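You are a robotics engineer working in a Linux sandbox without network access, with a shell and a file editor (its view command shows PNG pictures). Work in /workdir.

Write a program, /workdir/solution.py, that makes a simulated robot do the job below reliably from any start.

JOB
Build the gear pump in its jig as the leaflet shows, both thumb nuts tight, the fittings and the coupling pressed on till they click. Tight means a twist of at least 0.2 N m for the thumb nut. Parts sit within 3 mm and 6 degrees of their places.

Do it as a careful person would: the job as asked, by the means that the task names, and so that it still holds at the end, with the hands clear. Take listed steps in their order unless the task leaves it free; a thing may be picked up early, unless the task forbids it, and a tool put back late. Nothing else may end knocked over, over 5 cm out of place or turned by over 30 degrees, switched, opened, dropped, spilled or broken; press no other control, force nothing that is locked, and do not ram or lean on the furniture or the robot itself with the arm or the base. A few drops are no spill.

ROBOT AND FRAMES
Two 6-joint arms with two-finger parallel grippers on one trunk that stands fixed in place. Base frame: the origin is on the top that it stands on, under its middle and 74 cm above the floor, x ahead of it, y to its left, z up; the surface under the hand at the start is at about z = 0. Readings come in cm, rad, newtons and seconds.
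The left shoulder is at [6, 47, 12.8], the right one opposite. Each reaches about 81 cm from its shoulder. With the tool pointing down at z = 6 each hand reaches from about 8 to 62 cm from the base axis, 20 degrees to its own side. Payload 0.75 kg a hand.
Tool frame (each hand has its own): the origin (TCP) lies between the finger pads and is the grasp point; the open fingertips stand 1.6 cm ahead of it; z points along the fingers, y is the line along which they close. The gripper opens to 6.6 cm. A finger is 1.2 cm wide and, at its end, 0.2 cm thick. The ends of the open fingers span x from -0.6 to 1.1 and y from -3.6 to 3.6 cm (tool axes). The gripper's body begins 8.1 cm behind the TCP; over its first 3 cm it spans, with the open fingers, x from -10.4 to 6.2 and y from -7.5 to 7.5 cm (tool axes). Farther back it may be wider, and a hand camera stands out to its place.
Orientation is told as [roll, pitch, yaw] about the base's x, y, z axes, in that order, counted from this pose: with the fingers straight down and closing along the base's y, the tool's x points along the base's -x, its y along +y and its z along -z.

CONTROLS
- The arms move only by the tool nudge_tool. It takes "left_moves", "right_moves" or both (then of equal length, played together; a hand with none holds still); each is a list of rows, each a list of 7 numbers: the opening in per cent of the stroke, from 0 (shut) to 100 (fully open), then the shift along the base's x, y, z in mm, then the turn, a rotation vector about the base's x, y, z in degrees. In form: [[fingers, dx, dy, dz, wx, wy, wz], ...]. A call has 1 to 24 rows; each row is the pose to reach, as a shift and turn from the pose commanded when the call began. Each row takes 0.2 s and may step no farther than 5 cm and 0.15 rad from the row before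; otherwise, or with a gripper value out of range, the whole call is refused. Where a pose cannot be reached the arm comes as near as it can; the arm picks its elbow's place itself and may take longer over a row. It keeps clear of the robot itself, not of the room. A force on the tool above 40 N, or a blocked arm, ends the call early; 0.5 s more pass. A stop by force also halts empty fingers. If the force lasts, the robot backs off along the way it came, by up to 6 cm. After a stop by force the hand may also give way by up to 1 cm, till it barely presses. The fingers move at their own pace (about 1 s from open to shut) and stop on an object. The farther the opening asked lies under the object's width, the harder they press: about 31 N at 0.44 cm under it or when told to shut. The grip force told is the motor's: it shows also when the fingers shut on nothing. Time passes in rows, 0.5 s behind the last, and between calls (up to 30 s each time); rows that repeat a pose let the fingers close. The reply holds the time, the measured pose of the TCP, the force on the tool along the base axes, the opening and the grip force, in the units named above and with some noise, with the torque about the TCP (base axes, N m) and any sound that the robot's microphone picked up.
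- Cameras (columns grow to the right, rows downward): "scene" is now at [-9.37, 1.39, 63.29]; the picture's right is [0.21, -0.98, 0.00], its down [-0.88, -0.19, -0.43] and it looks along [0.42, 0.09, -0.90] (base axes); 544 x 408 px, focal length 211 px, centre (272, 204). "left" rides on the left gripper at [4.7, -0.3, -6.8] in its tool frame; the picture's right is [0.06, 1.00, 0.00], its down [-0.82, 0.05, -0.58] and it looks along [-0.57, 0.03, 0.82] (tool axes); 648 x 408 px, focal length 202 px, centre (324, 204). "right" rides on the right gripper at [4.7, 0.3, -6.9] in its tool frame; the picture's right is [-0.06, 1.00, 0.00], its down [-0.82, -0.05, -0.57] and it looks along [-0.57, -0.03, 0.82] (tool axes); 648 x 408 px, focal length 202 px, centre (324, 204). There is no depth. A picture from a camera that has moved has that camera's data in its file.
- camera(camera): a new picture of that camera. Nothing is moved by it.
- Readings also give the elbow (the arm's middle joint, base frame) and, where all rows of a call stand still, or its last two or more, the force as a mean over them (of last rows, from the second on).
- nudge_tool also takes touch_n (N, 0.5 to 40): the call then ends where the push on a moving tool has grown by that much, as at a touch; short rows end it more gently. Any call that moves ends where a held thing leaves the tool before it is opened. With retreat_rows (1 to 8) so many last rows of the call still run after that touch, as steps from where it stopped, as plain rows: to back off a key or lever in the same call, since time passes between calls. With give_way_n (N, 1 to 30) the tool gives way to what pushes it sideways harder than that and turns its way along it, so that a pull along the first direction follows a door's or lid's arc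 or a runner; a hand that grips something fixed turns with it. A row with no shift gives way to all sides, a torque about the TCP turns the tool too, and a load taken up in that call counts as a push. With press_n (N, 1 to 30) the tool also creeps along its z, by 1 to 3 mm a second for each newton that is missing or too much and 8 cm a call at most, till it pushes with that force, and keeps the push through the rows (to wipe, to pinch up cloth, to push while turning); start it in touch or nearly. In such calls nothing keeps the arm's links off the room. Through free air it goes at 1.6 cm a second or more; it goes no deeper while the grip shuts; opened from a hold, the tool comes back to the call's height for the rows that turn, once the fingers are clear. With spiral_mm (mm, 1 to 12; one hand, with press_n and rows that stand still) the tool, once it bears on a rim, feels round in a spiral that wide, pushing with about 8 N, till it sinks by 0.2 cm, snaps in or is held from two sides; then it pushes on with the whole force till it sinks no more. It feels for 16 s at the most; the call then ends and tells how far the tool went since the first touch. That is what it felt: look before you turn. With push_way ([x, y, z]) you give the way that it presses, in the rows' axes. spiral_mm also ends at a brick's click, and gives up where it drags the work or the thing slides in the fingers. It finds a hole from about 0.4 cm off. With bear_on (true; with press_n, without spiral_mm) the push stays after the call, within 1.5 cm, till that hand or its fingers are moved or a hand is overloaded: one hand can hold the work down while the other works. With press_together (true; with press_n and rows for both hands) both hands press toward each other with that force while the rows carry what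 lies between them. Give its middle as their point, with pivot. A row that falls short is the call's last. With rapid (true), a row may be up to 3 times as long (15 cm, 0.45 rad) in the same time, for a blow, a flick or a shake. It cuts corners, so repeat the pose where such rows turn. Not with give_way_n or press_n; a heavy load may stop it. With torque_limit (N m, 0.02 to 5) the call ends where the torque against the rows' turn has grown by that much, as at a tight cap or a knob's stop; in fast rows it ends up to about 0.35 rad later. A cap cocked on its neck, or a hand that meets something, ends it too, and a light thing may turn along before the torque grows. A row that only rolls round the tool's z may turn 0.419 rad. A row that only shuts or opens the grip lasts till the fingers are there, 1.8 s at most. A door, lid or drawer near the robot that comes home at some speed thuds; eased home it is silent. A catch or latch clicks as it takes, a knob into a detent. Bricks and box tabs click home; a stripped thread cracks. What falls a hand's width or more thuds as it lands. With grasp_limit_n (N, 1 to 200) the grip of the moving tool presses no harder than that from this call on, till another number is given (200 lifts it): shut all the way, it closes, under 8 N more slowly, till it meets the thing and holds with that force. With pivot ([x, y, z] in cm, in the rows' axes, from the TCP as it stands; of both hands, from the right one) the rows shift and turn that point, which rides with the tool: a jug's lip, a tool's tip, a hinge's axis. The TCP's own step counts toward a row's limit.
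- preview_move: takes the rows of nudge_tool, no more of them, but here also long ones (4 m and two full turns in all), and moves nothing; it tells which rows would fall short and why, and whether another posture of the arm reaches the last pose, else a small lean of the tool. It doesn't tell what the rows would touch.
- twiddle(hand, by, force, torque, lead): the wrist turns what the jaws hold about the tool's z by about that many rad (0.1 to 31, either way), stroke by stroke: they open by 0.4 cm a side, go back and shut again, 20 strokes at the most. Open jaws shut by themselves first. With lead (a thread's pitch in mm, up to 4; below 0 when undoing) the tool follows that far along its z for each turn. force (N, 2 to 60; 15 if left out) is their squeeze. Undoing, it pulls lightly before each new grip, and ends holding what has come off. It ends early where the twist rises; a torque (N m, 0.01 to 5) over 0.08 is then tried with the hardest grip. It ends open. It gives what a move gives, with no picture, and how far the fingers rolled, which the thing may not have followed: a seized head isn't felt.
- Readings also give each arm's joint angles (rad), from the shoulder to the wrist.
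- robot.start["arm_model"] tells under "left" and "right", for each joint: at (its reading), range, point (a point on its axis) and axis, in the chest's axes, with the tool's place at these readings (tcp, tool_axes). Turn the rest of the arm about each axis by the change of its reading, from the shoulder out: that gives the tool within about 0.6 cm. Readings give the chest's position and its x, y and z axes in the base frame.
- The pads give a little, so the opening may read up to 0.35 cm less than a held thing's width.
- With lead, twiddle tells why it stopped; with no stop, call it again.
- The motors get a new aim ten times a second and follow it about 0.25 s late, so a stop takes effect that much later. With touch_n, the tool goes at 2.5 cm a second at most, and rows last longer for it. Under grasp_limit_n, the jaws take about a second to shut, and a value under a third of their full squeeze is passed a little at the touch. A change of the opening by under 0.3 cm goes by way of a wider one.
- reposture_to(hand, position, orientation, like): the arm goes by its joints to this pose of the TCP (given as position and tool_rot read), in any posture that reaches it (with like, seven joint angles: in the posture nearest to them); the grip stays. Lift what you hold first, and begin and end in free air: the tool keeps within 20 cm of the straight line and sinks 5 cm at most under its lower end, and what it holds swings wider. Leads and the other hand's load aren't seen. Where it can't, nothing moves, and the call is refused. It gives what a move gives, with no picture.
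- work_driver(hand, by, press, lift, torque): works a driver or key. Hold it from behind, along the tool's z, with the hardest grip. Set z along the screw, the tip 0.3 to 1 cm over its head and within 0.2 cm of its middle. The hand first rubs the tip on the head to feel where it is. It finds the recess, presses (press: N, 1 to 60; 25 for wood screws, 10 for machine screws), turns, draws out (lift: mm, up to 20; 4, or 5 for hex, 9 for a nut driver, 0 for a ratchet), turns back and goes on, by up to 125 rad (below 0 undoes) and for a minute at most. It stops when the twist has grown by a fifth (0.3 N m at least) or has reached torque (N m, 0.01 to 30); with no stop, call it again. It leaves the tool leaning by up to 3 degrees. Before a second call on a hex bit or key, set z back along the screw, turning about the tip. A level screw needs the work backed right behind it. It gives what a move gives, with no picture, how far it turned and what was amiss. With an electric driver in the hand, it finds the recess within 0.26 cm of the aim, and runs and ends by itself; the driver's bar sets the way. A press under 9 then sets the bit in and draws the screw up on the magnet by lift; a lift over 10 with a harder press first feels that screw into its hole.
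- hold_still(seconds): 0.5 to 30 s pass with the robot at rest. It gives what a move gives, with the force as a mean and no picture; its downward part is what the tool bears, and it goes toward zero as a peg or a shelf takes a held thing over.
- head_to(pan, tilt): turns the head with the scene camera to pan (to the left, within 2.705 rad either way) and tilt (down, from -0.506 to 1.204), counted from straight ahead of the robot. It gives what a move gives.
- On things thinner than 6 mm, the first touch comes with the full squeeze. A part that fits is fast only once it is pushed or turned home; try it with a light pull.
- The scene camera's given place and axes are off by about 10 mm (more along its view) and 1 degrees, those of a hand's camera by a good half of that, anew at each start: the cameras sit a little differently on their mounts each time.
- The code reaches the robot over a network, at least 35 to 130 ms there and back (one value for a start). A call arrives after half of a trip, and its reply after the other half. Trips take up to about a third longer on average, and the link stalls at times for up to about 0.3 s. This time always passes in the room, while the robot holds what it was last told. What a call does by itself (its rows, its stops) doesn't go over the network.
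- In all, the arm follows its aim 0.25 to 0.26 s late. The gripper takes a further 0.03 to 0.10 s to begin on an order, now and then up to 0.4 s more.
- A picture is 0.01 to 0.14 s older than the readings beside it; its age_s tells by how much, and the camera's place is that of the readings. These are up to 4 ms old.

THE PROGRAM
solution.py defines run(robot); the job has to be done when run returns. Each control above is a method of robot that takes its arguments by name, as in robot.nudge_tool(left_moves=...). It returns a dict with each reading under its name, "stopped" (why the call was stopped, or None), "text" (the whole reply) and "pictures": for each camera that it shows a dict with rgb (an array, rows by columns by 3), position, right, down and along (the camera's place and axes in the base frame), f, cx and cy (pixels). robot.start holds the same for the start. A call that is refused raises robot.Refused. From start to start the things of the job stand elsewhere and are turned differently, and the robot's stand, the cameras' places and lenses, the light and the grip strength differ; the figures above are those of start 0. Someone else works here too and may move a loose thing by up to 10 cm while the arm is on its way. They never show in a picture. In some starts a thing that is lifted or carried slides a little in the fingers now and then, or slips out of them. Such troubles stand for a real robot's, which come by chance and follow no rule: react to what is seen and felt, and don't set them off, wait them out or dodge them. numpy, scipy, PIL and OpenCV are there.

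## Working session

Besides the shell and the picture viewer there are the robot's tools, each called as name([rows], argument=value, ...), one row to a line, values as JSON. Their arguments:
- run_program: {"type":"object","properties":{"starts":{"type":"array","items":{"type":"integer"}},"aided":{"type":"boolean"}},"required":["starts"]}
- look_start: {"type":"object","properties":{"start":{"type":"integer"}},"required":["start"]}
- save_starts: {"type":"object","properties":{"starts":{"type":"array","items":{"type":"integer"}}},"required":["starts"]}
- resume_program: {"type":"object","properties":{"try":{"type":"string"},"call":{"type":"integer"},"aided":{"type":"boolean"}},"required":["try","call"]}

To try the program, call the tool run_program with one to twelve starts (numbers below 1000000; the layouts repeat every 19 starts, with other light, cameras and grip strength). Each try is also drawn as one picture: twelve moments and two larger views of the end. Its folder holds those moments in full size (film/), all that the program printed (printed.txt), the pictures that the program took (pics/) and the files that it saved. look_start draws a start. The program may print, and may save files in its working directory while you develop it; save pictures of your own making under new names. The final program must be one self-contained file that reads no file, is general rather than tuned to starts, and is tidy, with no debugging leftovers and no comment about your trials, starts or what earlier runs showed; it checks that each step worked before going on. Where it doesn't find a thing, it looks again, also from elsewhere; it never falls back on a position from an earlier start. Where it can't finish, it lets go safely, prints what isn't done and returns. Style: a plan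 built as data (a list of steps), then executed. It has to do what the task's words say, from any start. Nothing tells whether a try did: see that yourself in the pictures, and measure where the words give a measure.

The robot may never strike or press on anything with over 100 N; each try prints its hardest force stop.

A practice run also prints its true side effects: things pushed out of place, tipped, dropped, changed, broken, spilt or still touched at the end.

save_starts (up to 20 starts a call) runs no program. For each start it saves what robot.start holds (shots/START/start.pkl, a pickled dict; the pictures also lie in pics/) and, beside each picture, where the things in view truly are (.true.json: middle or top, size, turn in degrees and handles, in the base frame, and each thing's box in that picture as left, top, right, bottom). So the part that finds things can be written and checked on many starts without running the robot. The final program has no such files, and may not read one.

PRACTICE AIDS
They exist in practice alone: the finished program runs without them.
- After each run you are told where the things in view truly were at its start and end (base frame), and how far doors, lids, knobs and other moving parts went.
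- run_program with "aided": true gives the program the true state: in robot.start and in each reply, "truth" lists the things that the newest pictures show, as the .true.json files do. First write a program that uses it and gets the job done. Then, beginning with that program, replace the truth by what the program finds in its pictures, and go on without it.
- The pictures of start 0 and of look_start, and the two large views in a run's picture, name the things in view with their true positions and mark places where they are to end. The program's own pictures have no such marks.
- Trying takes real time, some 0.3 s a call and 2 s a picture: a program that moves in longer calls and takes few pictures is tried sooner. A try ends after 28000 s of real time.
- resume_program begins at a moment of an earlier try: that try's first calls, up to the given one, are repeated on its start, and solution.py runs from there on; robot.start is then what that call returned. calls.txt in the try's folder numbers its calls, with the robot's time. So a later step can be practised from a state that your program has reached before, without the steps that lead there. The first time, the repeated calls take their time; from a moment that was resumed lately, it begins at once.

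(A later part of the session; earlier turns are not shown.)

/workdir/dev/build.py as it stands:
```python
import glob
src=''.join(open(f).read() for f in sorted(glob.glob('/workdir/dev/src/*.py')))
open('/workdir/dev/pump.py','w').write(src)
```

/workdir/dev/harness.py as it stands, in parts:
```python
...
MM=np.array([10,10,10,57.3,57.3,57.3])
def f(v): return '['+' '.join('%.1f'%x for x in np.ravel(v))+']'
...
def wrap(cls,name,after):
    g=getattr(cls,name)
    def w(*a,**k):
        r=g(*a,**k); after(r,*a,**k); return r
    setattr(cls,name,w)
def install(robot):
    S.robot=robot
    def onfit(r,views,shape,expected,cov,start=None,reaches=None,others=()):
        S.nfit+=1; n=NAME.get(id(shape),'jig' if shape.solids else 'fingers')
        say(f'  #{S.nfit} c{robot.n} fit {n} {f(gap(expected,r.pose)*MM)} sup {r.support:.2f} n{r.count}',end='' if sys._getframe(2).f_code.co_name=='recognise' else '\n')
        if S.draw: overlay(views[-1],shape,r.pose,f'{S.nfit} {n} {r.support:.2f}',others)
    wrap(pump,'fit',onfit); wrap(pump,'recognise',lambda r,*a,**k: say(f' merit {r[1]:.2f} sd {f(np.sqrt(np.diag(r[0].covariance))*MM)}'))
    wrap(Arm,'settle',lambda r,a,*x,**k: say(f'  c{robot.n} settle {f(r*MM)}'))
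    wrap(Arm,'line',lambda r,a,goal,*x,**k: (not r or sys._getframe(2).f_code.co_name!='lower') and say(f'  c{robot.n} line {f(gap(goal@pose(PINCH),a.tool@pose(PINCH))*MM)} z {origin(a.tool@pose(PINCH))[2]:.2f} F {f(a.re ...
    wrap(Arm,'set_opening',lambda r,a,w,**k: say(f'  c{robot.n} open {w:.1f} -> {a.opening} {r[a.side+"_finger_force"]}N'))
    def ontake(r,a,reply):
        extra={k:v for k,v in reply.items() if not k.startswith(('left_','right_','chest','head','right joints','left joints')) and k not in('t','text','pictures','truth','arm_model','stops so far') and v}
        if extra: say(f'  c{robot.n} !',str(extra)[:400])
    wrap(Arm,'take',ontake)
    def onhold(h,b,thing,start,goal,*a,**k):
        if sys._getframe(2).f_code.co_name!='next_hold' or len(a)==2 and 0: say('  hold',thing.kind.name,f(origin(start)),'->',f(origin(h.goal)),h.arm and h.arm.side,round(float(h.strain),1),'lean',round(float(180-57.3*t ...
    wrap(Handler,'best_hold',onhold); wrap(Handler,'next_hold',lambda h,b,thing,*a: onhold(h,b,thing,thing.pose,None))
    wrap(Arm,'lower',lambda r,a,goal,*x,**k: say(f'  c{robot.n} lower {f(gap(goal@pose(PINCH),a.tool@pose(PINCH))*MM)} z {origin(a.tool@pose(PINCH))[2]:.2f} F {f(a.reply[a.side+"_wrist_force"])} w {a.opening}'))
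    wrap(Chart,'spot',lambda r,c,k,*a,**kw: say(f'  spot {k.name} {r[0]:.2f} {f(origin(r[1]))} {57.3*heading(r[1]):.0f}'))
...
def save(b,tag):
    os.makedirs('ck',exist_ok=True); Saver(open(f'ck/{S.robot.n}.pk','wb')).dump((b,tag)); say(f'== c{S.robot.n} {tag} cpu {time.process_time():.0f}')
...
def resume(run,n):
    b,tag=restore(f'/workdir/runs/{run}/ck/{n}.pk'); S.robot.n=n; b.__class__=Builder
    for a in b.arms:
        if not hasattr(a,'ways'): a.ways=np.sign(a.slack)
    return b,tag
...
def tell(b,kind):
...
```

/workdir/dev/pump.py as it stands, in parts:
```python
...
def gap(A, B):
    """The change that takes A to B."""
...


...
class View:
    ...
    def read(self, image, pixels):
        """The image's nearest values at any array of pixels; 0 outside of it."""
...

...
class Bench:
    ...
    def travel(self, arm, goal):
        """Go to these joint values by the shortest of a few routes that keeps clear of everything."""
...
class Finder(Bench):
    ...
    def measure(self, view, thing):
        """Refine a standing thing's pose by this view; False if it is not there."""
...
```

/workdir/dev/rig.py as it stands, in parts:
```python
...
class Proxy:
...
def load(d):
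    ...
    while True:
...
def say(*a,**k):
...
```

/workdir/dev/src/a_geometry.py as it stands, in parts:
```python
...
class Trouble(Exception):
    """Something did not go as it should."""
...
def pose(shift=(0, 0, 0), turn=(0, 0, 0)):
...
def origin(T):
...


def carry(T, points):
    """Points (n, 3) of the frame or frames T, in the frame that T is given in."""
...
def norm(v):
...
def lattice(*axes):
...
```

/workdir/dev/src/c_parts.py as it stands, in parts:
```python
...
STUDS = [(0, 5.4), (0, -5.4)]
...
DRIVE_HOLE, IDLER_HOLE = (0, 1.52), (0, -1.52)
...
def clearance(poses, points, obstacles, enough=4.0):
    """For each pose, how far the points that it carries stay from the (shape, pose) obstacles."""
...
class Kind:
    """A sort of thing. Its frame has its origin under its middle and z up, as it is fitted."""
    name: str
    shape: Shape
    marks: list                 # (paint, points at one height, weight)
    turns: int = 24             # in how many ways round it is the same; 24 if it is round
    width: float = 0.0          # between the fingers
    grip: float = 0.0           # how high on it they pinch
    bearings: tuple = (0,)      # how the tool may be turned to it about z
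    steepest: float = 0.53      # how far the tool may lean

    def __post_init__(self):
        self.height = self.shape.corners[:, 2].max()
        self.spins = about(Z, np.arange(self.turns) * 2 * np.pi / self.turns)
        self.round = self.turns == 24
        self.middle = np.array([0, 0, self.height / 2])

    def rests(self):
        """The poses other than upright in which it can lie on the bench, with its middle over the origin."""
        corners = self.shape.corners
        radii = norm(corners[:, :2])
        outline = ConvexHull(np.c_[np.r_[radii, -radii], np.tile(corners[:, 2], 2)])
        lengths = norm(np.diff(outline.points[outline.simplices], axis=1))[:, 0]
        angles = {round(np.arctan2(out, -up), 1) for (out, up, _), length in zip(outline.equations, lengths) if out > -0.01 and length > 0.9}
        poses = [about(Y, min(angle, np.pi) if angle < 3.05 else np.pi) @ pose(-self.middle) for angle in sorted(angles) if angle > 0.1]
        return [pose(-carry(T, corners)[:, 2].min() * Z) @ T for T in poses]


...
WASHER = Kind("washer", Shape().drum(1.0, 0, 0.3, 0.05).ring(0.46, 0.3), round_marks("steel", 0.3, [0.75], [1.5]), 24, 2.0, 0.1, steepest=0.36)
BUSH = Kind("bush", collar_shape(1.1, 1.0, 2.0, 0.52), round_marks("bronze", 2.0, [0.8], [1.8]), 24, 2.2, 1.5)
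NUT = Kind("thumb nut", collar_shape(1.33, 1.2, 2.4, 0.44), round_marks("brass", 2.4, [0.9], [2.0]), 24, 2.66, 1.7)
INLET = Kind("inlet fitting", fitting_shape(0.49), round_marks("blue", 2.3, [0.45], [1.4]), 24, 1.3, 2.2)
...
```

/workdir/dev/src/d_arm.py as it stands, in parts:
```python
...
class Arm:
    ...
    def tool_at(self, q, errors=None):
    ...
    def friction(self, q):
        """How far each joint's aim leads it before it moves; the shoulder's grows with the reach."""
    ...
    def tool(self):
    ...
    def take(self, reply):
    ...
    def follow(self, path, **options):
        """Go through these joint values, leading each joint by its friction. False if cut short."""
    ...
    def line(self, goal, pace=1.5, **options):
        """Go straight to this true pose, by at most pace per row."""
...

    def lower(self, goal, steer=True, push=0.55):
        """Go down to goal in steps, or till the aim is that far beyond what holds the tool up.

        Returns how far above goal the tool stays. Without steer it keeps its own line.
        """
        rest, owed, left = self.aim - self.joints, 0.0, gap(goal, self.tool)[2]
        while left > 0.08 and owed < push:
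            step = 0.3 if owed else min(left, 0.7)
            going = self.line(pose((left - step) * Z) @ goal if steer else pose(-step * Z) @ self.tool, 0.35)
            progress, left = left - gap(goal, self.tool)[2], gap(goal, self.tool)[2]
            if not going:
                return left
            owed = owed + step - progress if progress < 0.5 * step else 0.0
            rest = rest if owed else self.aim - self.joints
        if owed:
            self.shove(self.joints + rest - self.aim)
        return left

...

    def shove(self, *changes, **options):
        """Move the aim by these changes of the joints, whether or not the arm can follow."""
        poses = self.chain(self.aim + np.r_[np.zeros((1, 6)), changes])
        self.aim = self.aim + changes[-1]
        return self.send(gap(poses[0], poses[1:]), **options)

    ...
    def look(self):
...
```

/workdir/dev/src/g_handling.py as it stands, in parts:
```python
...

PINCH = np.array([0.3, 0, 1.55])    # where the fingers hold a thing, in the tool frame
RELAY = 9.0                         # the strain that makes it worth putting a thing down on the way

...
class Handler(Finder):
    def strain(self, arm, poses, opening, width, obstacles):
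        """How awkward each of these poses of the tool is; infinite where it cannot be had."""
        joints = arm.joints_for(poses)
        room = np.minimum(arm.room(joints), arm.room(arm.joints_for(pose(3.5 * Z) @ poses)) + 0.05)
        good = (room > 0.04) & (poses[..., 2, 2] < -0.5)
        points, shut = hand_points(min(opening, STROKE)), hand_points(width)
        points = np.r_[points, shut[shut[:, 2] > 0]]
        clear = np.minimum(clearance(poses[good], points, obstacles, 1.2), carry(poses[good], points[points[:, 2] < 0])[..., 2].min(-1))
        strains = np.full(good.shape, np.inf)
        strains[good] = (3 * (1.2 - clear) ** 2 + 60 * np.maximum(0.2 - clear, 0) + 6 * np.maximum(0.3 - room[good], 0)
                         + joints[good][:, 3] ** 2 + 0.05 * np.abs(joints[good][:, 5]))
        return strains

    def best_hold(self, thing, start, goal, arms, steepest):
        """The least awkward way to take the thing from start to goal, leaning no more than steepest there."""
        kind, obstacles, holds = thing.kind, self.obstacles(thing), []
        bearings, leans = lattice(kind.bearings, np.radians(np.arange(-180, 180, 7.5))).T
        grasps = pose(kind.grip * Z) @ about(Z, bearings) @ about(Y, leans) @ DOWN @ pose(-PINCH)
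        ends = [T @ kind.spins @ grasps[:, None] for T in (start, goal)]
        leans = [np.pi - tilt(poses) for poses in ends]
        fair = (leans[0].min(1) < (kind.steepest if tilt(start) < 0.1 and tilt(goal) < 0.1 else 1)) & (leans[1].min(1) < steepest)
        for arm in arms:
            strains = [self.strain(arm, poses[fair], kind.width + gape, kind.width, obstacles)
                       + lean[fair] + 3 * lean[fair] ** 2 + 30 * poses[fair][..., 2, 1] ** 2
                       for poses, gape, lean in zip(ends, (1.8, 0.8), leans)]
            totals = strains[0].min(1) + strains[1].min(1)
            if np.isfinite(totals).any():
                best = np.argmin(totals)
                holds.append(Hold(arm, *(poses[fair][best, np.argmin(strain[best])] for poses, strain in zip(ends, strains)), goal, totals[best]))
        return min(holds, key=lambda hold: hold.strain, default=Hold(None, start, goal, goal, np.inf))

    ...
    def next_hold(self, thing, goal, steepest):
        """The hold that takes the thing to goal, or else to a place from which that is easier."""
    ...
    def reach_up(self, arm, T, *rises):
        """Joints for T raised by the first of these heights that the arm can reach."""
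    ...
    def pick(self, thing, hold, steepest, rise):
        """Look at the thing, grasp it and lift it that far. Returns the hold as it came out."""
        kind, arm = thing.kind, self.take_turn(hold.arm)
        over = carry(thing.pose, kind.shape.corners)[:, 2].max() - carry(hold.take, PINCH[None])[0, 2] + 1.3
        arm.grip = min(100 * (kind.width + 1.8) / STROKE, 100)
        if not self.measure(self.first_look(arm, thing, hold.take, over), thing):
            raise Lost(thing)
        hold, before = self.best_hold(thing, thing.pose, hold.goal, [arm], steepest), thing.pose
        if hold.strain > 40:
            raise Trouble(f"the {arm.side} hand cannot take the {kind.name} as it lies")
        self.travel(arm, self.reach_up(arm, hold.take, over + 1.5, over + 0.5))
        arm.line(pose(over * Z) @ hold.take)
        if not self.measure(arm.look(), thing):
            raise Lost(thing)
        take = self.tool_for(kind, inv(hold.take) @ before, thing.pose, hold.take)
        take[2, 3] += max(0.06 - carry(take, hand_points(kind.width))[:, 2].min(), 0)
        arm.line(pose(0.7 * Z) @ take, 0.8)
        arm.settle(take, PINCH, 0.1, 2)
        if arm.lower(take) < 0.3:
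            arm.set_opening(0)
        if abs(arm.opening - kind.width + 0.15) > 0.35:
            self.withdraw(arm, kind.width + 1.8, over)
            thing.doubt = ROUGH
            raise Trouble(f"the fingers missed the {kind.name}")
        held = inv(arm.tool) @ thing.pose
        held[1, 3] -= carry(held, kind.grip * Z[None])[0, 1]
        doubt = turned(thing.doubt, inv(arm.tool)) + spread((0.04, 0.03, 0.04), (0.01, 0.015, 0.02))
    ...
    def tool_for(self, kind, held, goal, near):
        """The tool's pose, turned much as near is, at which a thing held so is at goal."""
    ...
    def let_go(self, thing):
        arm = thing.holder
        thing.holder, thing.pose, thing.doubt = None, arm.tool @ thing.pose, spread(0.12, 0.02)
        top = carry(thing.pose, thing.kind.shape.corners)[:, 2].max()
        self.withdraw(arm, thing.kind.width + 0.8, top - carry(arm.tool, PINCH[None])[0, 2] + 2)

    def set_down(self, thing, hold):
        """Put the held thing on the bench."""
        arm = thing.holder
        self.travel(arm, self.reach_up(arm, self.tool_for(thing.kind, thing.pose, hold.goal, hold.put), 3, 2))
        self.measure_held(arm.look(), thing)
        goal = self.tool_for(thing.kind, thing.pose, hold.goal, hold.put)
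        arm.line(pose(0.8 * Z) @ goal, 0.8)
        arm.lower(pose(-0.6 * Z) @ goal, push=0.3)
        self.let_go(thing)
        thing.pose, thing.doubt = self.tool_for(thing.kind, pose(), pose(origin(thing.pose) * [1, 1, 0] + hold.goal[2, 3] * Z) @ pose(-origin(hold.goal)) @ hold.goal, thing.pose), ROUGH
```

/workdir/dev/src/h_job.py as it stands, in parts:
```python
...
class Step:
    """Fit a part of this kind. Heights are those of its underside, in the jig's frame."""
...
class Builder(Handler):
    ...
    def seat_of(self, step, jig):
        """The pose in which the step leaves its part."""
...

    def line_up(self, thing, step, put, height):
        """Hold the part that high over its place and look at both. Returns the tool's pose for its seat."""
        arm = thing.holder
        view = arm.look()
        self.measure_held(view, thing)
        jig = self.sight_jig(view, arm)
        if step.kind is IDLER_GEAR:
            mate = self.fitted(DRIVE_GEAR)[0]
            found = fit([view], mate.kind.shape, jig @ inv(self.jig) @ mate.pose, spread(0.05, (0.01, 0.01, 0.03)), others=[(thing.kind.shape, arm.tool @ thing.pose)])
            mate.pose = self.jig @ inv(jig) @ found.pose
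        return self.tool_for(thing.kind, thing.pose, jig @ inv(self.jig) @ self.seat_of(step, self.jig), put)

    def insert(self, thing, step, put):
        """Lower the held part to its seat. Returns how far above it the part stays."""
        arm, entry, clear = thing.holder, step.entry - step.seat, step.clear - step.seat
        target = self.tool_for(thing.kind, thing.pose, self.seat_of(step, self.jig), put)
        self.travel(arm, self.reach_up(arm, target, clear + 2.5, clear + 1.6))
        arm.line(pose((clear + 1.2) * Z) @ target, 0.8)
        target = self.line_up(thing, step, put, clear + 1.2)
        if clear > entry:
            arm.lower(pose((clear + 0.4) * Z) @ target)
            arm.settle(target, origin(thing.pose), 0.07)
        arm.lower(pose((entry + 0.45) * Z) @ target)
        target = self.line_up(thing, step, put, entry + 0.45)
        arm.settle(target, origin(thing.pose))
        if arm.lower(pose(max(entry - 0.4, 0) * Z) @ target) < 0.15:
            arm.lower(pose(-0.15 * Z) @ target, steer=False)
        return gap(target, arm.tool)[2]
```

```bash
cd /workdir; python - <<'E'
import re
p='dev/src/d_arm.py'; s=open(p).read()
a=s.index('    def lower(self'); b=s.index('    def shove(self')
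s=s[:a]+'''    def trim(self, goal, point, within, drop=0.0):
        """Bring a point of the tool over where goal has it, and down by drop, by the joints that can be trusted with it."""
        spot, scale = pose(point), 1 / np.array([within, within, 0.1 if drop else 0.3, 0.015, 0.015, 0.012])
        here, choices = self.tool @ spot, lattice(*[(0, 1)] * 6)[1:]
        wanted = (gap(here, goal @ spot) * [1, 1, 0, 1, 1, 1] - np.r_[drop * Z, 0, 0, 0]) * scale
        slopes = (gap(here, self.tool_at(self.joints + 1e-4 * np.eye(6)) @ spot) / 1e-4 * scale).T
        steps = np.linalg.pinv(slopes * choices[:, None]) @ wanted
        ways = np.where((np.arange(6) == 1) & (drop > 0), 1, self.ways)
        doubt = choices * (0.001 + 0.4 * self.friction(self.joints) * np.abs(np.sign(steps) - ways))
        cost = ((steps @ slopes.T - wanted) ** 2).sum(1) + doubt ** 2 @ (slopes ** 2).sum(0)
        shares = (0.35, 0.7, 0.92, 1) if drop > 0.35 else (0.7, 1)
        return self.follow(self.joints + np.outer(shares, steps[np.argmin(cost)]))

    def settle(self, goal, point, within=0.05, tries=3):
        """Trim till a point of the tool is over where goal has it. Returns its miss."""
        for attempt in range(tries + 1):
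            miss = gap(self.tool @ pose(point), goal @ pose(point))
            if attempt == tries or max(norm(miss[:2]) / within, norm(miss[3:]) / 0.016) < 1:
                return miss
            self.trim(goal, point, within)

    def lower(self, goal, point, stride=0.7, steer=True, push=0.55):
        """Go down to goal in steps, or till the aim is that far beyond what holds the tool up.

        Returns how far above goal the point stays. Without steer the tool keeps its own line.
        """
        def height():
            return gap(goal @ pose(point), self.tool @ pose(point))[2]
        rest, owed, left = self.aim - self.joints, 0.0, height()
        while left > 0.08 and owed < push:
            step = 0.3 if owed else min(left, stride)
            going = self.trim(goal if steer and not owed else self.tool, point, 0.05, step)
            progress, left = left - height(), height()
            if not going:
                return left
            owed = owed + step - progress if progress < 0.5 * step else 0.0
            rest = rest if owed else self.aim - self.joints
        if owed:
            self.shove(self.joints + rest - self.aim)
        return left

'''+s[b:]
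open(p,'w').write(s)

p='dev/src/c_parts.py'; s=open(p).read()
s=s.replace('''    steepest: float = 0.53      # how far the tool may lean
''','''    steepest: float = 0.53      # how far the tool may lean
    pinch: tuple = (0.3, 0, 1.55)   # where the fingers hold it, in the tool frame
''')
s=s.replace('''        self.height = self.shape''','''        self.pinch = np.array(self.pinch)
        self.height = self.shape''')
s=s.replace("24, 2.66, 1.7)","24, 2.66, 1.8, steepest=0.05, pinch=(0, 0, 1.1))")
open(p,'w').write(s)

p='dev/src/g_handling.py'; s=open(p).read()
s=s.replace("PINCH = np.array([0.3, 0, 1.55])    # where the fingers hold a thing, in the tool frame\n","")
s=s.replace("pose(-PINCH)","pose(-kind.pinch)").replace("carry(hold.take, PINCH[None])[0, 2] + 1.3","carry(hold.take, kind.pinch[None])[0, 2] + 1.3")
s=s.replace("arm.settle(take, PINCH, 0.1, 2)","arm.settle(take, kind.pinch, 0.1, 2)").replace("arm.lower(take) <","arm.lower(take, kind.pinch) <")
s=s.replace("carry(arm.tool, PINCH[None])[0, 2] + 2","carry(arm.tool, thing.kind.pinch[None])[0, 2] + 2")
s=s.replace("arm.lower(pose(-0.6 * Z) @ goal, push=0.3)","arm.lower(pose(-0.6 * Z) @ goal, thing.kind.pinch, 0.4, push=0.3)")
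s=s.replace("""        clear = np.minimum(clearance(poses[good], points, obstacles, 1.2), carry(poses[good], points[points[:, 2] < 0])[..., 2].min(-1))
""","""        clear = np.minimum(clearance(poses[good], points, obstacles, 1.2), carry(poses[good], points[points[:, 2] < 0])[..., 2].min(-1))
""")
open(p,'w').write(s)

p='dev/src/h_job.py'; s=open(p).read()
a=s.index('    def insert(self')
s=s[:a]+'''    def insert(self, thing, step, put):
        """Lower the held part to its seat. Returns the tool's pose for that."""
        arm, entry, clear = thing.holder, step.entry - step.seat, step.clear - step.seat
        target = self.tool_for(thing.kind, thing.pose, self.seat_of(step, self.jig), put)
        self.travel(arm, self.reach_up(arm, target, clear + 2.5, clear + 1.6))
        for _ in range(4):
            arm.line(pose((clear + 1.2) * Z) @ target, 0.8)
            target, foot = self.line_up(thing, step, put), origin(thing.pose)
            if clear > entry:
                arm.lower(pose((clear + 0.4) * Z) @ target, foot)
                arm.settle(target, foot, 0.07)
            arm.lower(pose((entry + 0.5) * Z) @ target, foot)
            target, foot = self.line_up(thing, step, put), origin(thing.pose)
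            arm.settle(target, foot)
            if arm.lower(pose(max(entry - 0.45, 0) * Z) @ target, foot, 0.33) < 0.15:
                if arm.lower(pose(-0.15 * Z) @ target, foot, steer=False) < 0.55:
                    return target
            arm.line(pose(1.0 * Z) @ arm.tool, 0.5)
        raise Trouble(f"the {thing.kind.name} does not go in")
'''
s=s.replace('def line_up(self, thing, step, put, height):\n        """Hold the part that high over its place and look at both.','def line_up(self, thing, step, put):\n        """Look at the held part and its place.')
open(p,'w').write(s)

p='dev/harness.py'; s=open(p).read()
s=s.replace("MM=np","PINCH=np.array([0.3,0,1.55])\nMM=np")
s=s.replace("wrap(Arm,'lower',lambda r,a,goal,*x,**k: say(f'  c{robot.n} lower {f(gap(goal@pose(PINCH),a.tool@pose(PINCH))*MM)} z {origin(a.tool@pose(PINCH))[2]:.2f}","wrap(Arm,'lower',lambda r,a,goal,p,*x,**k: say(f'  c{robot.n} lower {f(gap(goal@pose(p),a.tool@pose(p))*MM)} z {origin(a.tool@pose(p))[2]:.2f}")
open(p,'w').write(s)
E
python dev/build.py
cat > solution.py <<'E'
import sys; sys.path.insert(0,'/workdir/dev')
from harness import *
def run(robot):
    robot=rig.Proxy(robot); install(robot)
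    b,_=resume('016_start16',294)
    steps=[Step(WASHER,STUDS[1],5.7,6.7,6.7),Step(BUSH,DRIVE_HOLE,4.7,5.7,8.1),Step(NUT,STUDS[0],6.5,6.7,6.7)]
    for step in steps:
        kind=step.kind; save(b,kind.name)
        thing=next(t for t in b.things if t.kind is kind and not t.fitted); seat=b.seat_of(step,b.jig)
        try:
            while True:
                hold=b.pick(thing,b.next_hold(thing,seat,kind.steepest),kind.steepest,2.5); arm=thing.holder
                if hold.goal is seat: break
                b.set_down(thing,hold)
            target=b.insert(thing,step,hold.put); say('short',round(gap(target,arm.tool)[2],2))
            if kind is NUT: arm.look(); tell(b,kind); break
            b.let_go(thing); thing.fitted=True
            b.measure(arm.look(),thing); say('  seat',f(gap(seat,thing.pose)*MM)); tell(b,kind)
            if kind.turns!=12: thing.pose=seat
        except Trouble as e: say('TROUBLE',e); break
    save(b,'end'); print('ok')
E
```

```text
(no output)
```

resume_program(try="016_start16", call=294, aided=true)

```text
start 16: the program ran to its end; ended at 593 s after 121 calls; force stops 0; side effects: gp nut0 is still touched; picture: runs/017_start16/film.png
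truly, at the start (base frame, cm): idler axle middle [12.6, 35.6, 1.9], turned 56.0 degrees; drive gear middle [30.6, 32.3, 3.1], turned -155.0 degrees; idler gear middle [6.8, 11.8, 0.7], turned -101.0 degrees; gear housing middle [25.4, 19.3, 0.8], turned -91.0 degrees; pump cover middle [35.4, 14.3, 0.6], turned -121.0 degrees; flanged bush middle [23.1, -20.8, 1.0], turned -24.0 degrees; small washer middle [13.0, -5.5, 1.4], turned -91.0 degrees; small washer middle [13.0, -10.7, 1.4], turned -91.0 degrees; inlet fitting middle [17.0, 1.8, 1.6], turned 84.0 degrees; outlet fitting middle [26.9, -37.4, 1.6], turned 104.0 degrees; thumb nut middle [28.7, -23.3, 1.2], turned -146.0 degrees; thumb nut middle [9.0, -26.1, 1.2], turned 140.0 degrees; drive coupling middle [34.4, -0.7, 1.5], turned 37.0 degrees; pump base middle [26.5, -6.0, 3.8], turned -90.0 degrees; pump leaflet middle [52.9, -10.4, 13.3], turned -91.0 degrees; shaft block middle [16.7, 18.4, 0.9], turned -96.0 degrees
truly, at the end (base frame, cm): dowel middle [28.1, -9.9, 3.6], turned 77.0 degrees; dowel middle [28.1, -2.1, 3.6], turned -56.0 degrees; idler axle middle [26.5, -7.6, 3.7], turned -100.0 degrees; drive gear middle [26.5, -4.5, 5.0], turned -179.0 degrees; idler gear middle [26.5, -7.6, 3.7], turned -104.0 degrees; gear housing middle [26.5, -6.1, 3.8], turned -90.0 degrees; pump cover middle [26.5, -6.0, 5.1], turned -90.0 degrees; flanged bush middle [26.5, -4.5, 5.7], turned -32.0 degrees; small washer middle [26.5, -0.6, 5.9], turned -30.0 degrees; small washer middle [26.6, -11.4, 5.9], turned -37.0 degrees; inlet fitting middle [17.0, 1.8, 1.6], turned 84.0 degrees; outlet fitting middle [26.9, -37.4, 1.6], turned 104.0 degrees; thumb nut middle [26.5, -0.6, 8.8], turned -149.0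 degrees; thumb nut middle [9.0, -26.1, 1.2], turned 140.0 degrees; drive coupling middle [34.4, -0.7, 1.5], turned 37.0 degrees; pump base middle [26.5, -6.0, 3.8], turned -90.0 degrees
ok
```

```bash
cd /workdir; cat runs/017*/dbg.txt | cut -c1-220
```

```text
== c294 washer cpu 2
  hold washer [13.6 -10.6 1.2] -> [26.8 -11.1 5.7] right 31.8 lean 0 yaws -178 -120
  #1 c296 fit washer [-3.2 0.5 -2.7 -0.0 0.0 1.1] sup 0.46 n22 merit 1.10 sd [0.2 0.1 1.3 0.3 0.3 4.0]
  hold washer [13.3 -10.5 0.9] -> [26.8 -11.1 5.7] right 32.2 lean 0 yaws -177 -120
  c298 line [-0.6 1.3 1.0 0.0 0.1 0.4] z 2.63 F [-1.2 2.2 4.9] w 3.79
  #2 c299 fit washer [0.2 0.3 1.1 -0.0 0.0 0.2] sup 0.73 n52 merit 0.78 sd [0.3 0.1 0.7 0.3 0.3 4.0]
  c300 line [1.2 -1.8 0.3 -0.2 -0.2 0.1] z 1.87 F [0.0 1.6 3.6] w 3.79
  c301 settle [0.3 0.6 -6.5 -0.1 -0.3 0.5]
  c302 lower [-0.1 -0.3 -0.7 0.1 0.2 -0.0] z 1.07 F [-0.5 -2.7 2.3] w 3.79
  c303 open 0.0 -> 1.91 32.8N
  c304 line [-0.1 1.5 1.6 0.0 0.1 0.1] z 3.64 F [-0.2 -0.3 -7.5] w 1.91
  c306 line [-0.3 -0.1 -0.4 0.0 0.2 0.3] z 7.80 F [1.0 2.4 4.7] w 1.91
  #3 c307 fit washer [0.3 0.8 -0.2 -0.0 -0.2 0.1] sup 0.78 n57 merit 0.54 sd [0.2 0.3 0.6 0.9 0.7 4.2]
  #4 c307 fit jig [-0.6 -0.8 -0.3 -0.0 -0.2 0.1] sup 0.90 n320
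  c308 lower [0.0 0.1 -0.0 0.1 0.1 0.2] z 7.17 F [0.7 -0.2 3.1] w 1.91
  #5 c309 fit washer [0.1 0.2 -0.3 0.1 -0.2 -0.0] sup 0.81 n56 merit 0.46 sd [0.2 0.3 0.6 0.9 0.7 4.2]
  #6 c309 fit jig [-0.8 -0.9 -0.6 -0.0 -0.2 0.1] sup 0.84 n315
  c309 settle [-0.1 -0.5 -14.9 -0.2 0.2 -0.2]
  c312 lower [0.5 0.9 0.6 -0.2 0.0 -0.2] z 6.26 F [0.2 0.7 4.8] w 1.91
  c315 lower [1.1 1.9 5.1 0.2 -0.1 -0.2] z 6.01 F [-2.6 -5.5 4.5] w 1.91
short 0.36
  c316 open 2.8 -> 2.76 0.1N
  c317 line [-1.6 1.4 -0.2 -0.6 0.3 0.1] z 8.30 F [-0.3 -0.4 -7.9] w 2.78
  #7 c318 fit washer [-1.8 -2.0 -1.3 -0.3 0.3 -0.0] sup 0.90 n53 merit 1.09 sd [0.2 0.3 0.9 1.1 1.1 1.2]
  seat [-1.6 -1.0 1.7 -0.1 0.2 150.0]
  TRUTH small washer [0.1 5.4] z [5.7, 6.0] yaw -28.0 tilt 0
  TRUTH small washer [0.0 -5.4] z [5.7, 6.0] yaw -38.0 tilt 0
== c318 bush cpu 6
  hold bush [23.8 -20.5 0.0] -> [26.8 -4.1 4.7] right 3.0 lean 0 yaws -120 -120
  #8 c320 fit bush [-2.5 -0.4 -2.0 -0.0 -0.0 0.3] sup 1.00 n67 merit 1.52 sd [0.1 0.1 1.1 0.3 0.3 4.0]
  hold bush [23.5 -20.5 -0.2] -> [26.8 -4.1 4.7] right 3.0 lean 0 yaws -120 -120
  c322 line [-0.9 -1.5 0.0 -0.2 -0.0 0.0] z 3.11 F [0.6 2.3 5.6] w 3.99
  #9 c323 fit bush [0.0 0.0 1.6 0.1 -0.0 0.2] sup 0.83 n102 merit 1.31 sd [0.1 0.2 0.6 0.3 0.3 4.0]
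  c324 line [-0.5 0.3 -0.3 0.1 0.4 -0.0] z 2.13 F [1.1 2.5 4.8] w 3.99
  c324 settle [0.5 -0.3 -6.7 -0.1 -0.4 0.0]
  c325 lower [-0.2 -0.1 0.1 0.1 0.4 -0.0] z 1.48 F [-0.3 1.6 5.3] w 3.99
  c326 open 0.0 -> 2.08 33.6N
  c327 line [-0.6 -0.5 0.4 0.2 -0.2 0.2] z 3.87 F [0.0 -0.3 -8.4] w 2.08
  c329 line [0.4 1.6 0.4 -0.0 -0.3 0.1] z 10.70 F [6.1 16.6 1.5] w 2.08
  #10 c330 fit bush [0.0 -0.1 -0.4 -1.2 0.4 0.2] sup 0.81 n96 merit 1.05 sd [0.2 0.3 0.5 0.4 0.5 4.2]
  #11 c330 fit jig [-0.7 -0.5 -0.7 0.0 -0.3 -0.1] sup 0.88 n293
  c332 lower [0.2 -0.5 0.2 -1.2 0.2 0.1] z 8.46 F [6.8 15.3 -0.2] w 2.08
  c335 settle [-0.7 0.4 -39.1 -0.0 -0.5 0.1]
  c340 lower [-0.3 -0.5 -1.4 0.3 0.8 -0.3] z 5.99 F [0.2 -0.7 2.9] w 2.08
  #12 c341 fit bush [-0.0 -0.0 -0.1 -0.4 -0.0 0.2] sup 0.80 n96 merit 1.10 sd [0.2 0.3 0.5 0.4 0.5 4.1]
  #13 c341 fit jig [-0.8 -0.8 -0.4 0.1 -0.4 -0.0] sup 0.87 n267
  c344 settle [-0.7 0.1 -11.5 0.2 -0.9 0.6]
  c346 lower [0.4 0.4 0.4 -0.2 1.0 0.3] z 5.26 F [1.7 2.5 4.7] w 2.08
  c351 lower [0.6 0.6 1.0 -0.0 0.8 0.4] z 4.61 F [1.5 0.6 6.3] w 2.08
short -0.05
  c352 open 3.0 -> 2.93 0.0N
  c353 line [0.8 -2.9 -2.6 -0.4 -0.0 -0.3] z 8.38 F [-1.0 -0.5 -6.6] w 3.0
  #14 c354 fit bush [-0.5 -0.5 0.6 0.5 -0.5 -0.0] sup 0.82 n59 merit 1.16 sd [0.4 0.5 0.8 1.0 1.0 1.2]
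  seat [-1.1 -0.8 -0.2 0.7 -0.2 1.1]
  TRUTH flanged bush [0.0 1.5] z [4.7, 6.7] yaw -23.0 tilt 0
== c354 thumb nut cpu 10
  hold thumb nut [29.2 -23.0 0.0] -> [26.7 -0.3 6.5] right 0.2 lean 0 yaws -135 -135
  #15 c356 fit thumb nut [-2.2 -0.4 0.3 -0.0 0.0 0.0] sup 0.99 n73 merit 1.56 sd [0.1 0.1 0.9 0.3 0.3 4.0]
  hold thumb nut [29.0 -23.0 0.0] -> [26.7 -0.3 6.5] right 0.2 lean 0 yaws -135 -135
  c358 line [-0.1 0.2 -0.8 -0.2 0.1 0.7] z 3.20 F [2.2 0.9 5.0] w 4.47
  #16 c359 fit thumb nut [-0.1 -0.2 0.6 0.0 -0.0 -0.0] sup 0.87 n109 merit 1.23 sd [0.2 0.2 0.5 0.3 0.3 4.0]
  c360 line [-0.5 -0.6 0.6 0.1 0.1 -0.5] z 2.21 F [0.3 1.8 4.7] w 4.47
  c360 settle [0.5 0.6 -7.6 -0.1 -0.1 0.5]
  c361 lower [0.1 -0.5 -0.1 -0.1 0.3 -0.1] z 1.89 F [1.4 2.0 5.2] w 4.47
  c362 open 0.0 -> 2.55 33.0N
  c363 line [-1.0 -0.1 -0.8 -0.2 0.4 0.2] z 3.81 F [-0.3 0.0 -8.1] w 2.55
  c365 line [0.9 1.7 -0.6 -0.3 -0.4 0.3] z 9.14 F [6.8 17.3 1.0] w 2.55
  #17 c366 fit thumb nut [0.0 -0.0 -0.1 -0.6 0.3 0.0] sup 0.87 n107 merit 1.09 sd [0.2 0.2 0.4 0.5 0.5 4.2]
  #18 c366 fit jig [-0.1 -1.1 -0.8 0.3 -0.6 -0.1] sup 0.73 n400
  c367 lower [1.0 -0.3 0.8 -1.1 0.7 -0.3] z 7.23 F [5.9 13.0 -0.6] w 2.55
  #19 c368 fit thumb nut [0.0 -0.0 -0.0 -0.2 0.0 0.0] sup 0.86 n107 merit 1.07 sd [0.2 0.2 0.4 0.4 0.4 4.2]
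  #20 c368 fit jig [-0.5 -0.3 -0.7 0.1 -0.3 -0.1] sup 0.88 n347
  c371 settle [0.3 -0.6 -7.0 -0.3 -0.7 0.0]
  c376 lower [0.5 -0.4 2.4 0.3 0.6 0.2] z 6.68 F [-5.2 -9.8 0.8] w 2.55
  c377 line [-0.1 -0.2 -1.6 -0.1 0.0 -0.1] z 8.83 F [-0.8 -0.7 -7.0] w 2.54
  c378 line [1.9 -0.6 0.3 0.0 -0.1 0.1] z 9.17 F [1.1 -0.5 -6.6] w 2.54
  #21 c379 fit thumb nut [-0.1 -0.1 -0.1 0.2 -0.1 0.0] sup 0.91 n107 merit 1.06 sd [0.2 0.2 0.3 0.4 0.4 4.2]
  #22 c379 fit jig [-0.3 -0.7 -0.9 0.3 -0.5 -0.1] sup 0.74 n403
  c382 lower [-0.8 0.6 -2.3 -1.2 0.3 0.5] z 6.91 F [-2.0 -4.6 -0.3] w 2.54
  #23 c383 fit thumb nut [-0.0 -0.0 0.1 -0.0 0.0 0.0] sup 0.87 n107 merit 1.09 sd [0.2 0.2 0.3 0.4 0.4 4.2]
  #24 c383 fit jig [0.4 -0.6 -1.0 0.5 -0.9 -0.1] sup 0.65 n344
  c386 settle [0.5 -0.1 -4.5 1.6 -0.3 0.0]
  c391 lower [-0.3 0.4 2.8 -2.2 0.4 -0.1] z 6.71 F [-8.5 -18.6 1.1] w 2.54
  c392 line [1.0 1.7 -2.9 0.2 0.0 -0.1] z 8.74 F [-1.4 -2.4 -6.6] w 2.54
  c393 line [1.6 -0.1 -0.6 0.1 -0.2 -0.2] z 9.08 F [7.3 17.2 0.7] w 2.54
  #25 c394 fit thumb nut [-0.0 -0.0 0.1 0.3 0.0 0.1] sup 0.86 n106 merit 1.06 sd [0.2 0.2 0.3 0.4 0.4 4.2]
  #26 c394 fit jig [0.2 -0.3 -1.2 0.3 -0.5 0.2] sup 0.63 n405
  c395 lower [0.8 -1.5 -0.1 0.1 -0.0 -0.3] z 7.10 F [1.8 2.5 3.4] w 2.54
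  #27 c396 fit thumb nut [0.0 0.1 0.0 0.2 0.0 0.0] sup 0.85 n106 merit 1.08 sd [0.2 0.2 0.3 0.4 0.4 4.2]
  #28 c396 fit jig [0.5 -0.5 -1.0 0.3 -1.0 0.2] sup 0.75 n344
  c397 settle [-0.0 -0.0 -4.6 -0.4 -0.6 -0.2]
  c401 lower [-0.4 0.0 3.0 0.4 0.7 0.2] z 6.73 F [-2.6 -5.4 1.6] w 2.54
  c402 line [-0.5 -0.3 0.1 -0.3 0.4 -0.1] z 9.04 F [-1.1 -0.6 -6.1] w 2.54
  c403 line [0.6 1.1 2.6 0.5 -0.3 0.2] z 9.39 F [5.0 10.8 -2.1] w 2.54
  #29 c404 fit thumb nut [0.0 0.1 -0.1 -0.2 0.1 0.3] sup 0.88 n107 merit 1.08 sd [0.2 0.2 0.3 0.4 0.4 4.2]
  #30 c404 fit jig [-0.0 -0.9 -0.9 0.5 -0.6 0.3] sup 0.63 n405
  c406 lower [-0.1 -0.9 -0.8 -0.3 -0.4 -0.2] z 7.07 F [-1.4 -3.0 1.5] w 2.54
  #31 c407 fit thumb nut [0.0 0.0 -0.1 -0.0 0.0 0.0] sup 0.88 n107 merit 1.04 sd [0.2 0.2 0.3 0.4 0.4 4.2]
  #32 c407 fit jig [0.0 -1.1 -1.2 0.5 -0.5 0.3] sup 0.67 n346
  c410 settle [1.1 0.3 -4.7 0.4 0.6 -0.4]
  c414 lower [-0.2 0.7 3.1 -0.3 -0.7 -0.3] z 6.73 F [-4.8 -11.2 -1.6] w 2.54
  c415 line [-0.0 -0.1 -1.5 -0.3 0.1 -0.0] z 8.90 F [-0.6 -1.5 -6.5] w 2.55
TROUBLE the thumb nut does not go in
== c415 end cpu 16
```

```bash
cd /workdir; cat > solution.py <<'E'
import sys; sys.path.insert(0,'/workdir/dev')
from harness import *
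def run(robot):
    robot=rig.Proxy(robot); install(robot)
    b,_=resume('017_start16',415)
    step=Step(NUT,STUDS[0],6.7,6.7,6.7)
    thing=next(t for t in b.things if t.holder); arm=thing.holder
    target=b.insert(thing,step,arm.tool); say('short',round(gap(target,arm.tool)[2],2)); save(b,'on stud')
    for k in range(6):
        r=arm.take(robot.twiddle(hand=arm.side,by=6.0,lead=2.0,torque=0.3,force=15))
        say(r['text'] if k==0 else '', 'tool',f(gap(target,arm.tool)*MM),arm.opening,f(arm.joints), r['stopped'])
        arm.look(); tell(b,NUT)
        if r['stopped']: break
    save(b,'end'); print('ok')
E
```

```text
(no output)
```

resume_program(try="017_start16", call=415, aided=true)

```text
start 16: the program ran to its end; ended at 633 s after 10 calls; force stops 0; side effects: gp nut0 is still touched; picture: runs/018_start16/film.png
truly, at the start (base frame, cm): idler axle middle [12.6, 35.6, 1.9], turned 56.0 degrees; drive gear middle [30.6, 32.3, 3.1], turned -155.0 degrees; idler gear middle [6.8, 11.8, 0.7], turned -101.0 degrees; gear housing middle [25.4, 19.3, 0.8], turned -91.0 degrees; pump cover middle [35.4, 14.3, 0.6], turned -121.0 degrees; flanged bush middle [23.1, -20.8, 1.0], turned -24.0 degrees; small washer middle [13.0, -5.5, 1.4], turned -91.0 degrees; small washer middle [13.0, -10.7, 1.4], turned -91.0 degrees; inlet fitting middle [17.0, 1.8, 1.6], turned 84.0 degrees; outlet fitting middle [26.9, -37.4, 1.6], turned 104.0 degrees; thumb nut middle [28.7, -23.3, 1.2], turned -146.0 degrees; thumb nut middle [9.0, -26.1, 1.2], turned 140.0 degrees; drive coupling middle [34.4, -0.7, 1.5], turned 37.0 degrees; pump base middle [26.5, -6.0, 3.8], turned -90.0 degrees; pump leaflet middle [52.9, -10.4, 13.3],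 turned -91.0 degrees; shaft block middle [16.7, 18.4, 0.9], turned -96.0 degrees
truly, at the end (base frame, cm): idler axle middle [26.5, -7.5, 3.7], turned -101.0 degrees; drive gear middle [26.5, -4.5, 5.0], turned -176.0 degrees; gear housing middle [26.5, -6.0, 3.8], turned -90.0 degrees; pump cover middle [26.5, -6.0, 5.1], turned -90.0 degrees; flanged bush middle [26.5, -4.4, 5.7], turned -27.0 degrees; small washer middle [26.5, -0.6, 5.9], turned -27.0 degrees; small washer middle [26.6, -11.3, 5.9], turned -37.0 degrees; inlet fitting middle [17.0, 1.8, 1.6], turned 84.0 degrees; outlet fitting middle [26.9, -37.4, 1.6], turned 104.0 degrees; thumb nut middle [26.5, -0.6, 7.8], turned 80.0 degrees; thumb nut middle [9.0, -26.1, 1.2], turned 140.0 degrees; drive coupling middle [34.4, -0.7, 1.5], turned 37.0 degrees; pump base middle [26.5, -6.0, 3.8], turned -90.0 degrees; ribbed rest middle [13.0, -8.2, 0.6], turned -91.0 degrees; shaft block middle [16.7, 18.7, 0.9], turned -95.0 degrees; pump leaflet middle [52.9, -10.4, 13.3], turned -91.0 degrees
ok
```

```bash
cd /workdir; cat runs/018*/dbg.txt | cut -c1-500
```

```text
  c417 line [1.8 0.2 -3.5 -0.5 0.1 0.0] z 8.88 F [8.1 17.3 -7.8] w 2.55
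  #1 c418 fit thumb nut [-0.8 -0.8 -1.1 -0.2 0.4 -1.3] sup 0.83 n107 merit 1.04 sd [0.2 0.2 0.4 0.4 0.4 4.2]
  #2 c418 fit jig [1.9 -0.9 -0.1 0.3 -0.9 -0.1] sup 0.60 n401
  c421 lower [0.2 0.7 0.7 -0.7 1.3 -0.0] z 7.29 F [5.9 11.1 -12.2] w 2.54
  #3 c422 fit thumb nut [-0.2 -0.1 -0.3 -0.6 0.7 0.3] sup 0.87 n106 merit 1.04 sd [0.2 0.2 0.4 0.4 0.4 4.0]
  #4 c422 fit jig [2.0 0.0 2.5 0.2 -1.0 -0.1] sup 0.80 n343
  c423 settle [0.1 -0.1 2.0 0.5 -0.5 -0.2]
  c423 lower [-0.1 0.1 -2.0 -0.5 0.5 0.2] z 6.77 F [10.0 21.3 -7.9] w 2.54
  c423 lower [-0.1 0.1 -0.5 -0.5 0.5 0.2] z 6.77 F [10.0 21.3 -7.9] w 2.54
short -0.2
== c423 on stud cpu 2
  c424 ! {'stopped': 'the arm has no room for the strokes', 'fingers rolled': 2.321, 'strokes': 5}
t: 632.5
left_position: [33.17, 46.74, 25.99]
left_tool_rot: [-0.02, -0.044, -0.337]
left_wrist_force: [0.0, 0.4, -0.5]
left_ft_torque: [0.0, 0.0, 0.01]
left_gripper_width: 6.19
left_finger_force: 0.0
left_joint angles: [-0.016, -0.307, 0.0, 1.785, 0.033, 1.628, -0.351]
left_elbow: [2.73, 46.96, 43.26]
right_position: [26.94, -0.98, 7.84]
right_tool_rot: [0.038, 0.082, -1.874]
right_wrist_force: [-1.1, 1.9, -0.3]
right_ft_torque: [0.02, -0.21, 0.12]
right_gripper_width: 2.36
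right_finger_force: 13.0
right_joint angles: [1.155, 0.517, 0.0, 1.332, -0.031, 1.208, 3.04]
right_elbow: [14.07, -28.45, 36.02]
chest position: [0.01, 0.02, 12.8]
chest axes: [[1.0, 0.0, 0.0], [0.0, 1.0, 0.0], [0.0, 0.0, 1.0]]
head pan, tilt: [0.0, 1.1]
fingers rolled: 2.321
strokes: 5
stopped: the arm has no room for the strokes tool [0.2 -0.2 -17.0 8.7 8.8 -155.3] 2.36 [1.2 0.7 1.1 -0.0 1.2 3.0] the arm has no room for the strokes
  TRUTH thumb nut [0.0 5.4] z [6.6, 9.0] yaw 80.0 tilt 0
  TRUTH thumb nut [-17.5 -20.1] z [0.0, 2.4] yaw 140.0 tilt 0
== c425 end cpu 3
```

```bash
cd /workdir; python tmp/jl.py 018_start16 423 416 423 right 415;  python tmp/jl.py 017_start16 415 364 376 right 294
```

```text
416 nudge_t [2.7 -0.4 -4.5 -1.8 2.4 -0.1] dq  P [26.33 -0.95  9.15] F [-10.0, -23.8, -16.6] 
417 nudge_t [-0.3 3.9 18.9 3.8 -2.1 0.1] dq [-0.5 -0.6 9.4 -5.1 -36.7 -0.8] P [26.67 -0.5   8.88] F [8.1, 17.3, -7.8] 
418 camera
419 nudge_t [0.3 -0.1 -2.3 0.0 -0.1 0.0] dq [0.2 -1.5 7.2 -1.2 -9.5 1.6] P [26.7  -0.48  8.74] F [7.5, 16.9, -8.3] 
420 nudge_t [-0.2 -0.5 -0.7 -0.1 0.1 -0.0] dq [-0.6 -0.6 1.3 1.9 -1.4 -0.8] P [26.68 -0.48  8.73] F [7.3, 15.9, -9.8] 
421 nudge_t [0.1 0.5 0.6 0.2 0.0 0.0] dq [0.1 -0.8 1.3 -0.3 -1.5 0.2] P [26.69 -0.48  8.73] F [5.9, 11.1, -12.2] 
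422 camera
423 nudge_t [-1.0 0.2 0.3 1.3 -2.0 0.1] dq [10.2 -15.3 43.3 -21.6 -50.2 9.7] P [26.62 -0.44  8.23] F [10.0, 21.3, -7.9] 
364 nudge_t [-25.0 229.2 45.0 -1.4 -0.2 -0.8] dq  P [26.47 -0.22  9.47] F [2.6, 3.8, 3.6] 
365 nudge_t [3.0 -3.2 17.8 2.2 -0.4 1.2] dq [-3.3 1.8 8.0 0.4 -6.7 -27.2] P [26.59 -0.35  9.14] F [6.8, 17.3, 1.0] 
366 camera
367 nudge_t [-1.5 -2.4 -6.8 -0.4 0.3 -0.6] dq [-2.4 -9.5 36.6 2.4 -26.6 6.9] P [26.52 -0.68  8.54] F [5.9, 13.0, -0.6] 
368 camera
369 nudge_t [-1.0 0.9 -0.1 1.3 -0.2 0.7] dq [-0.1 -10.7 22.8 10.4 -25.1 -12.1] P [26.32 -0.61  8.41] F [7.7, 18.4, 0.3] 
370 nudge_t [1.0 0.4 0.0 0.2 -0.1 -0.6] dq [-1.0 -0.9 -0.2 2.6 -0.7 0.6] P [26.33 -0.58  8.46] F [8.0, 17.2, 1.5] 
371 nudge_t [0.9 0.1 0.0 0.1 -0.1 -0.2] dq [-0.8 -0.9 2.2 0.5 -6.6 3.2] P [26.39 -0.51  8.44] F [4.4, 10.4, -1.5] 
372 nudge_t [-0.1 -1.6 -23.7 -2.4 1.1 -0.1] dq [-1.0 4.5 4.2 -1.6 -0.8 5.3] P [26.42 -0.65  8.09] F [-4.0, -8.0, -1.7] 
373 nudge_t [0.0 0.7 -3.3 0.4 -0.1 0.8] dq [-0.9 -0.5 3.9 1.2 -6.0 -8.0] P [26.45 -0.64  8.  ] F [2.3, 7.8, 13.8] 
374 nudge_t [0.0 0.0 -3.0 -0.2 0.1 0.0] dq [0.4 -2.4 4.4 -1.2 -5.8 -0.3] P [26.46 -0.62  7.99] F [1.7, 7.6, 15.7] 
375 nudge_t [0.0 0.0 -3.0 -0.2 0.1 0.0] dq [-0.4 -0.8 1.4 0.6 -1.9 -2.5] P [26.47 -0.62  7.99] F [-3.1, -5.8, 11.8] 
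376 nudge_t [0.4 -0.6 8.3 0.5 -0.3 -0.2] dq [0.1 0.3 -0.6 0.0 0.3 0.1] P [26.47 -0.61  7.99] F [-5.2, -9.8, 0.8] 
```

```bash
cd /workdir; cat > dev/replay.py <<'E'
"""Run a try's solution.py against its logged replies: python dev/replay.py RUN [patch.py]"""
import sys,os,pickle; sys.path.insert(0,'/workdir/dev')
import rig
run=sys.argv[1]; L=rig.load('/workdir/runs/'+run)
class Fake:
    class Refused(Exception): pass
    start=L[0][2]; n=0
    def __getattr__(s,name):
        def call(**kw):
            Fake.n+=1
            if Fake.n>=len(L) or L[Fake.n][0]!=name: raise SystemExit(f'diverged at {Fake.n}')
            return L[Fake.n][2]
        return call
os.makedirs('/workdir/tmp/rp_'+run.split('_')[1],exist_ok=True); os.chdir('/workdir/tmp/rp_'+run.split('_')[1])
g={'__name__':'solution'}; exec(open(f'/workdir/runs/{run}/solution.py').read(),g)
if len(sys.argv)>2: exec(open(sys.argv[2]).read(),g)
g['run'](Fake())
E
cat > /workdir/tmp/p.py <<'E'
old=Arm.follow
def fo(s,path,**k):
    print(S.robot.n+1,'q',f(s.joints*10),'ways',s.ways,'step',f(1e3*(path[-1]-s.joints)),'want',f(gap(s.tool,s.tool_at(path[-1]))*MM),'lead',f(1e3*(s.aim-s.joints))); return old(s,path,**k)
Arm.follow=fo
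E
python dev/replay.py 018_start16 /workdir/tmp/p.py
```

```text
416 q [11.6 7.6 9.7 -0.4 14.2 3.3] ways [ 1. -1. -1. -1.  1.  1.] step [-9.9 2.3 -58.6 20.4 61.1 -13.5] want [1.7 1.1 16.2 0.2 1.2 -0.0] lead [4.4 -21.4 -23.9 -18.4 -0.6 6.0]
417 q [11.5 7.9 9.2 -0.2 14.9 3.2] ways [-1.  1. -1.  1.  1. -1.] step [1.3 -13.9 20.4 -2.1 -43.4 1.3] want [1.4 3.8 0.9 1.9 -1.0 0.0] lead [0.7 -1.4 -36.2 -15.4 -4.9 1.0]
419 q [11.5 7.8 9.4 -0.3 14.5 3.2] ways [ 1. -1.  1. -1. -1.  1.] step [0.0 0.0 7.8 -1.5 -9.0 0.0] want [0.2 -0.2 -2.3 0.0 -0.1 0.0] lead [7.2 -53.9 -17.0 -17.1 -17.9 8.1]
420 q [11.5 7.8 9.4 -0.3 14.4 3.2] ways [ 1. -1.  1. -1. -1.  1.] step [0.0 0.0 2.4 0.0 0.0 0.0] want [-0.2 -0.5 -0.7 -0.1 0.1 0.0] lead [7.4 -53.5 -14.6 -17.7 -18.2 7.4]
423 q [11.5 7.8 9.5 -0.3 14.4 3.2] ways [ 1. -1.  1. -1. -1.  1.] step [11.2 -28.3 48.9 -24.8 -54.7 15.2] want [-1.0 0.0 0.1 1.3 -2.1 0.1] lead [6.7 -51.6 -18.2 -16.8 -15.9 7.4]
ok
```

```bash
cd /workdir; ls runs/018_start16/pics runs/018_start16/film; python - <<'E'
import cv2,glob,numpy as np
fs=sorted(glob.glob('runs/018_start16/pics/*right.png'))
ims=[cv2.resize(cv2.imread(f)[0:330,160:490][::-1,::-1],None,fx=1.5,fy=1.5,interpolation=cv2.INTER_CUBIC) for f in fs[-3:]]
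cv2.imwrite('tmp/a.png',np.hstack(ims))
import sys; sys.path.insert(0,'dev'); import rig
for name,kw,r,_ in rig.load('runs/018_start16'):
    for t in r.get('truth',[]) if name=='camera' or name=='start' else []:
        if t['name'] in('pump base','thumb nut','pump cover') and t['centre'][0]>20: print(name,t['name'],t['centre'],t['foot_top_z'],t['yaw'],t['tilt'])
E
```

```text
runs/018_start16/film:
00_457s.png
01_482s.png
02_482s.png
03_508s.png
04_535s.png
05_535s.png
06_564s.png
07_564s.png
08_594s.png
09_633s.png
10_633s.png
11_633s.png

runs/018_start16/pics:
467_right.json
467_right.png
471_right.json
471_right.png
475_right.json
475_right.png
start pump cover [26.5, -6.1, 5.4] [4.5, 6.3] -90.0 3
start thumb nut [26.4, -0.8, 8.4] [7.1, 9.6] -149.0 2
start pump base [26.5, -6.0, 4.1] [0.8, 7.4] -90.0 3
camera pump cover [26.6, -6.0, 5.8] [5.1, 6.5] -90.0 2
camera thumb nut [26.7, -0.6, 8.6] [7.3, 9.8] -150.0 1
camera pump base [26.6, -6.0, 4.4] [1.4, 7.5] -90.0 2
camera pump cover [26.6, -6.0, 5.6] [4.9, 6.3] -90.0 2
camera thumb nut [26.7, -0.6, 8.4] [7.1, 9.6] -150.0 2
camera pump base [26.6, -5.9, 4.3] [1.2, 7.3] -90.0 2
camera pump cover [26.5, -6.0, 5.1] [4.5, 5.7] -90.0 0
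camera thumb nut [26.5, -0.6, 7.8] [6.6, 9.0] 80.0 0
camera pump base [26.5, -6.0, 3.8] [0.8, 6.7] -90.0 0
```

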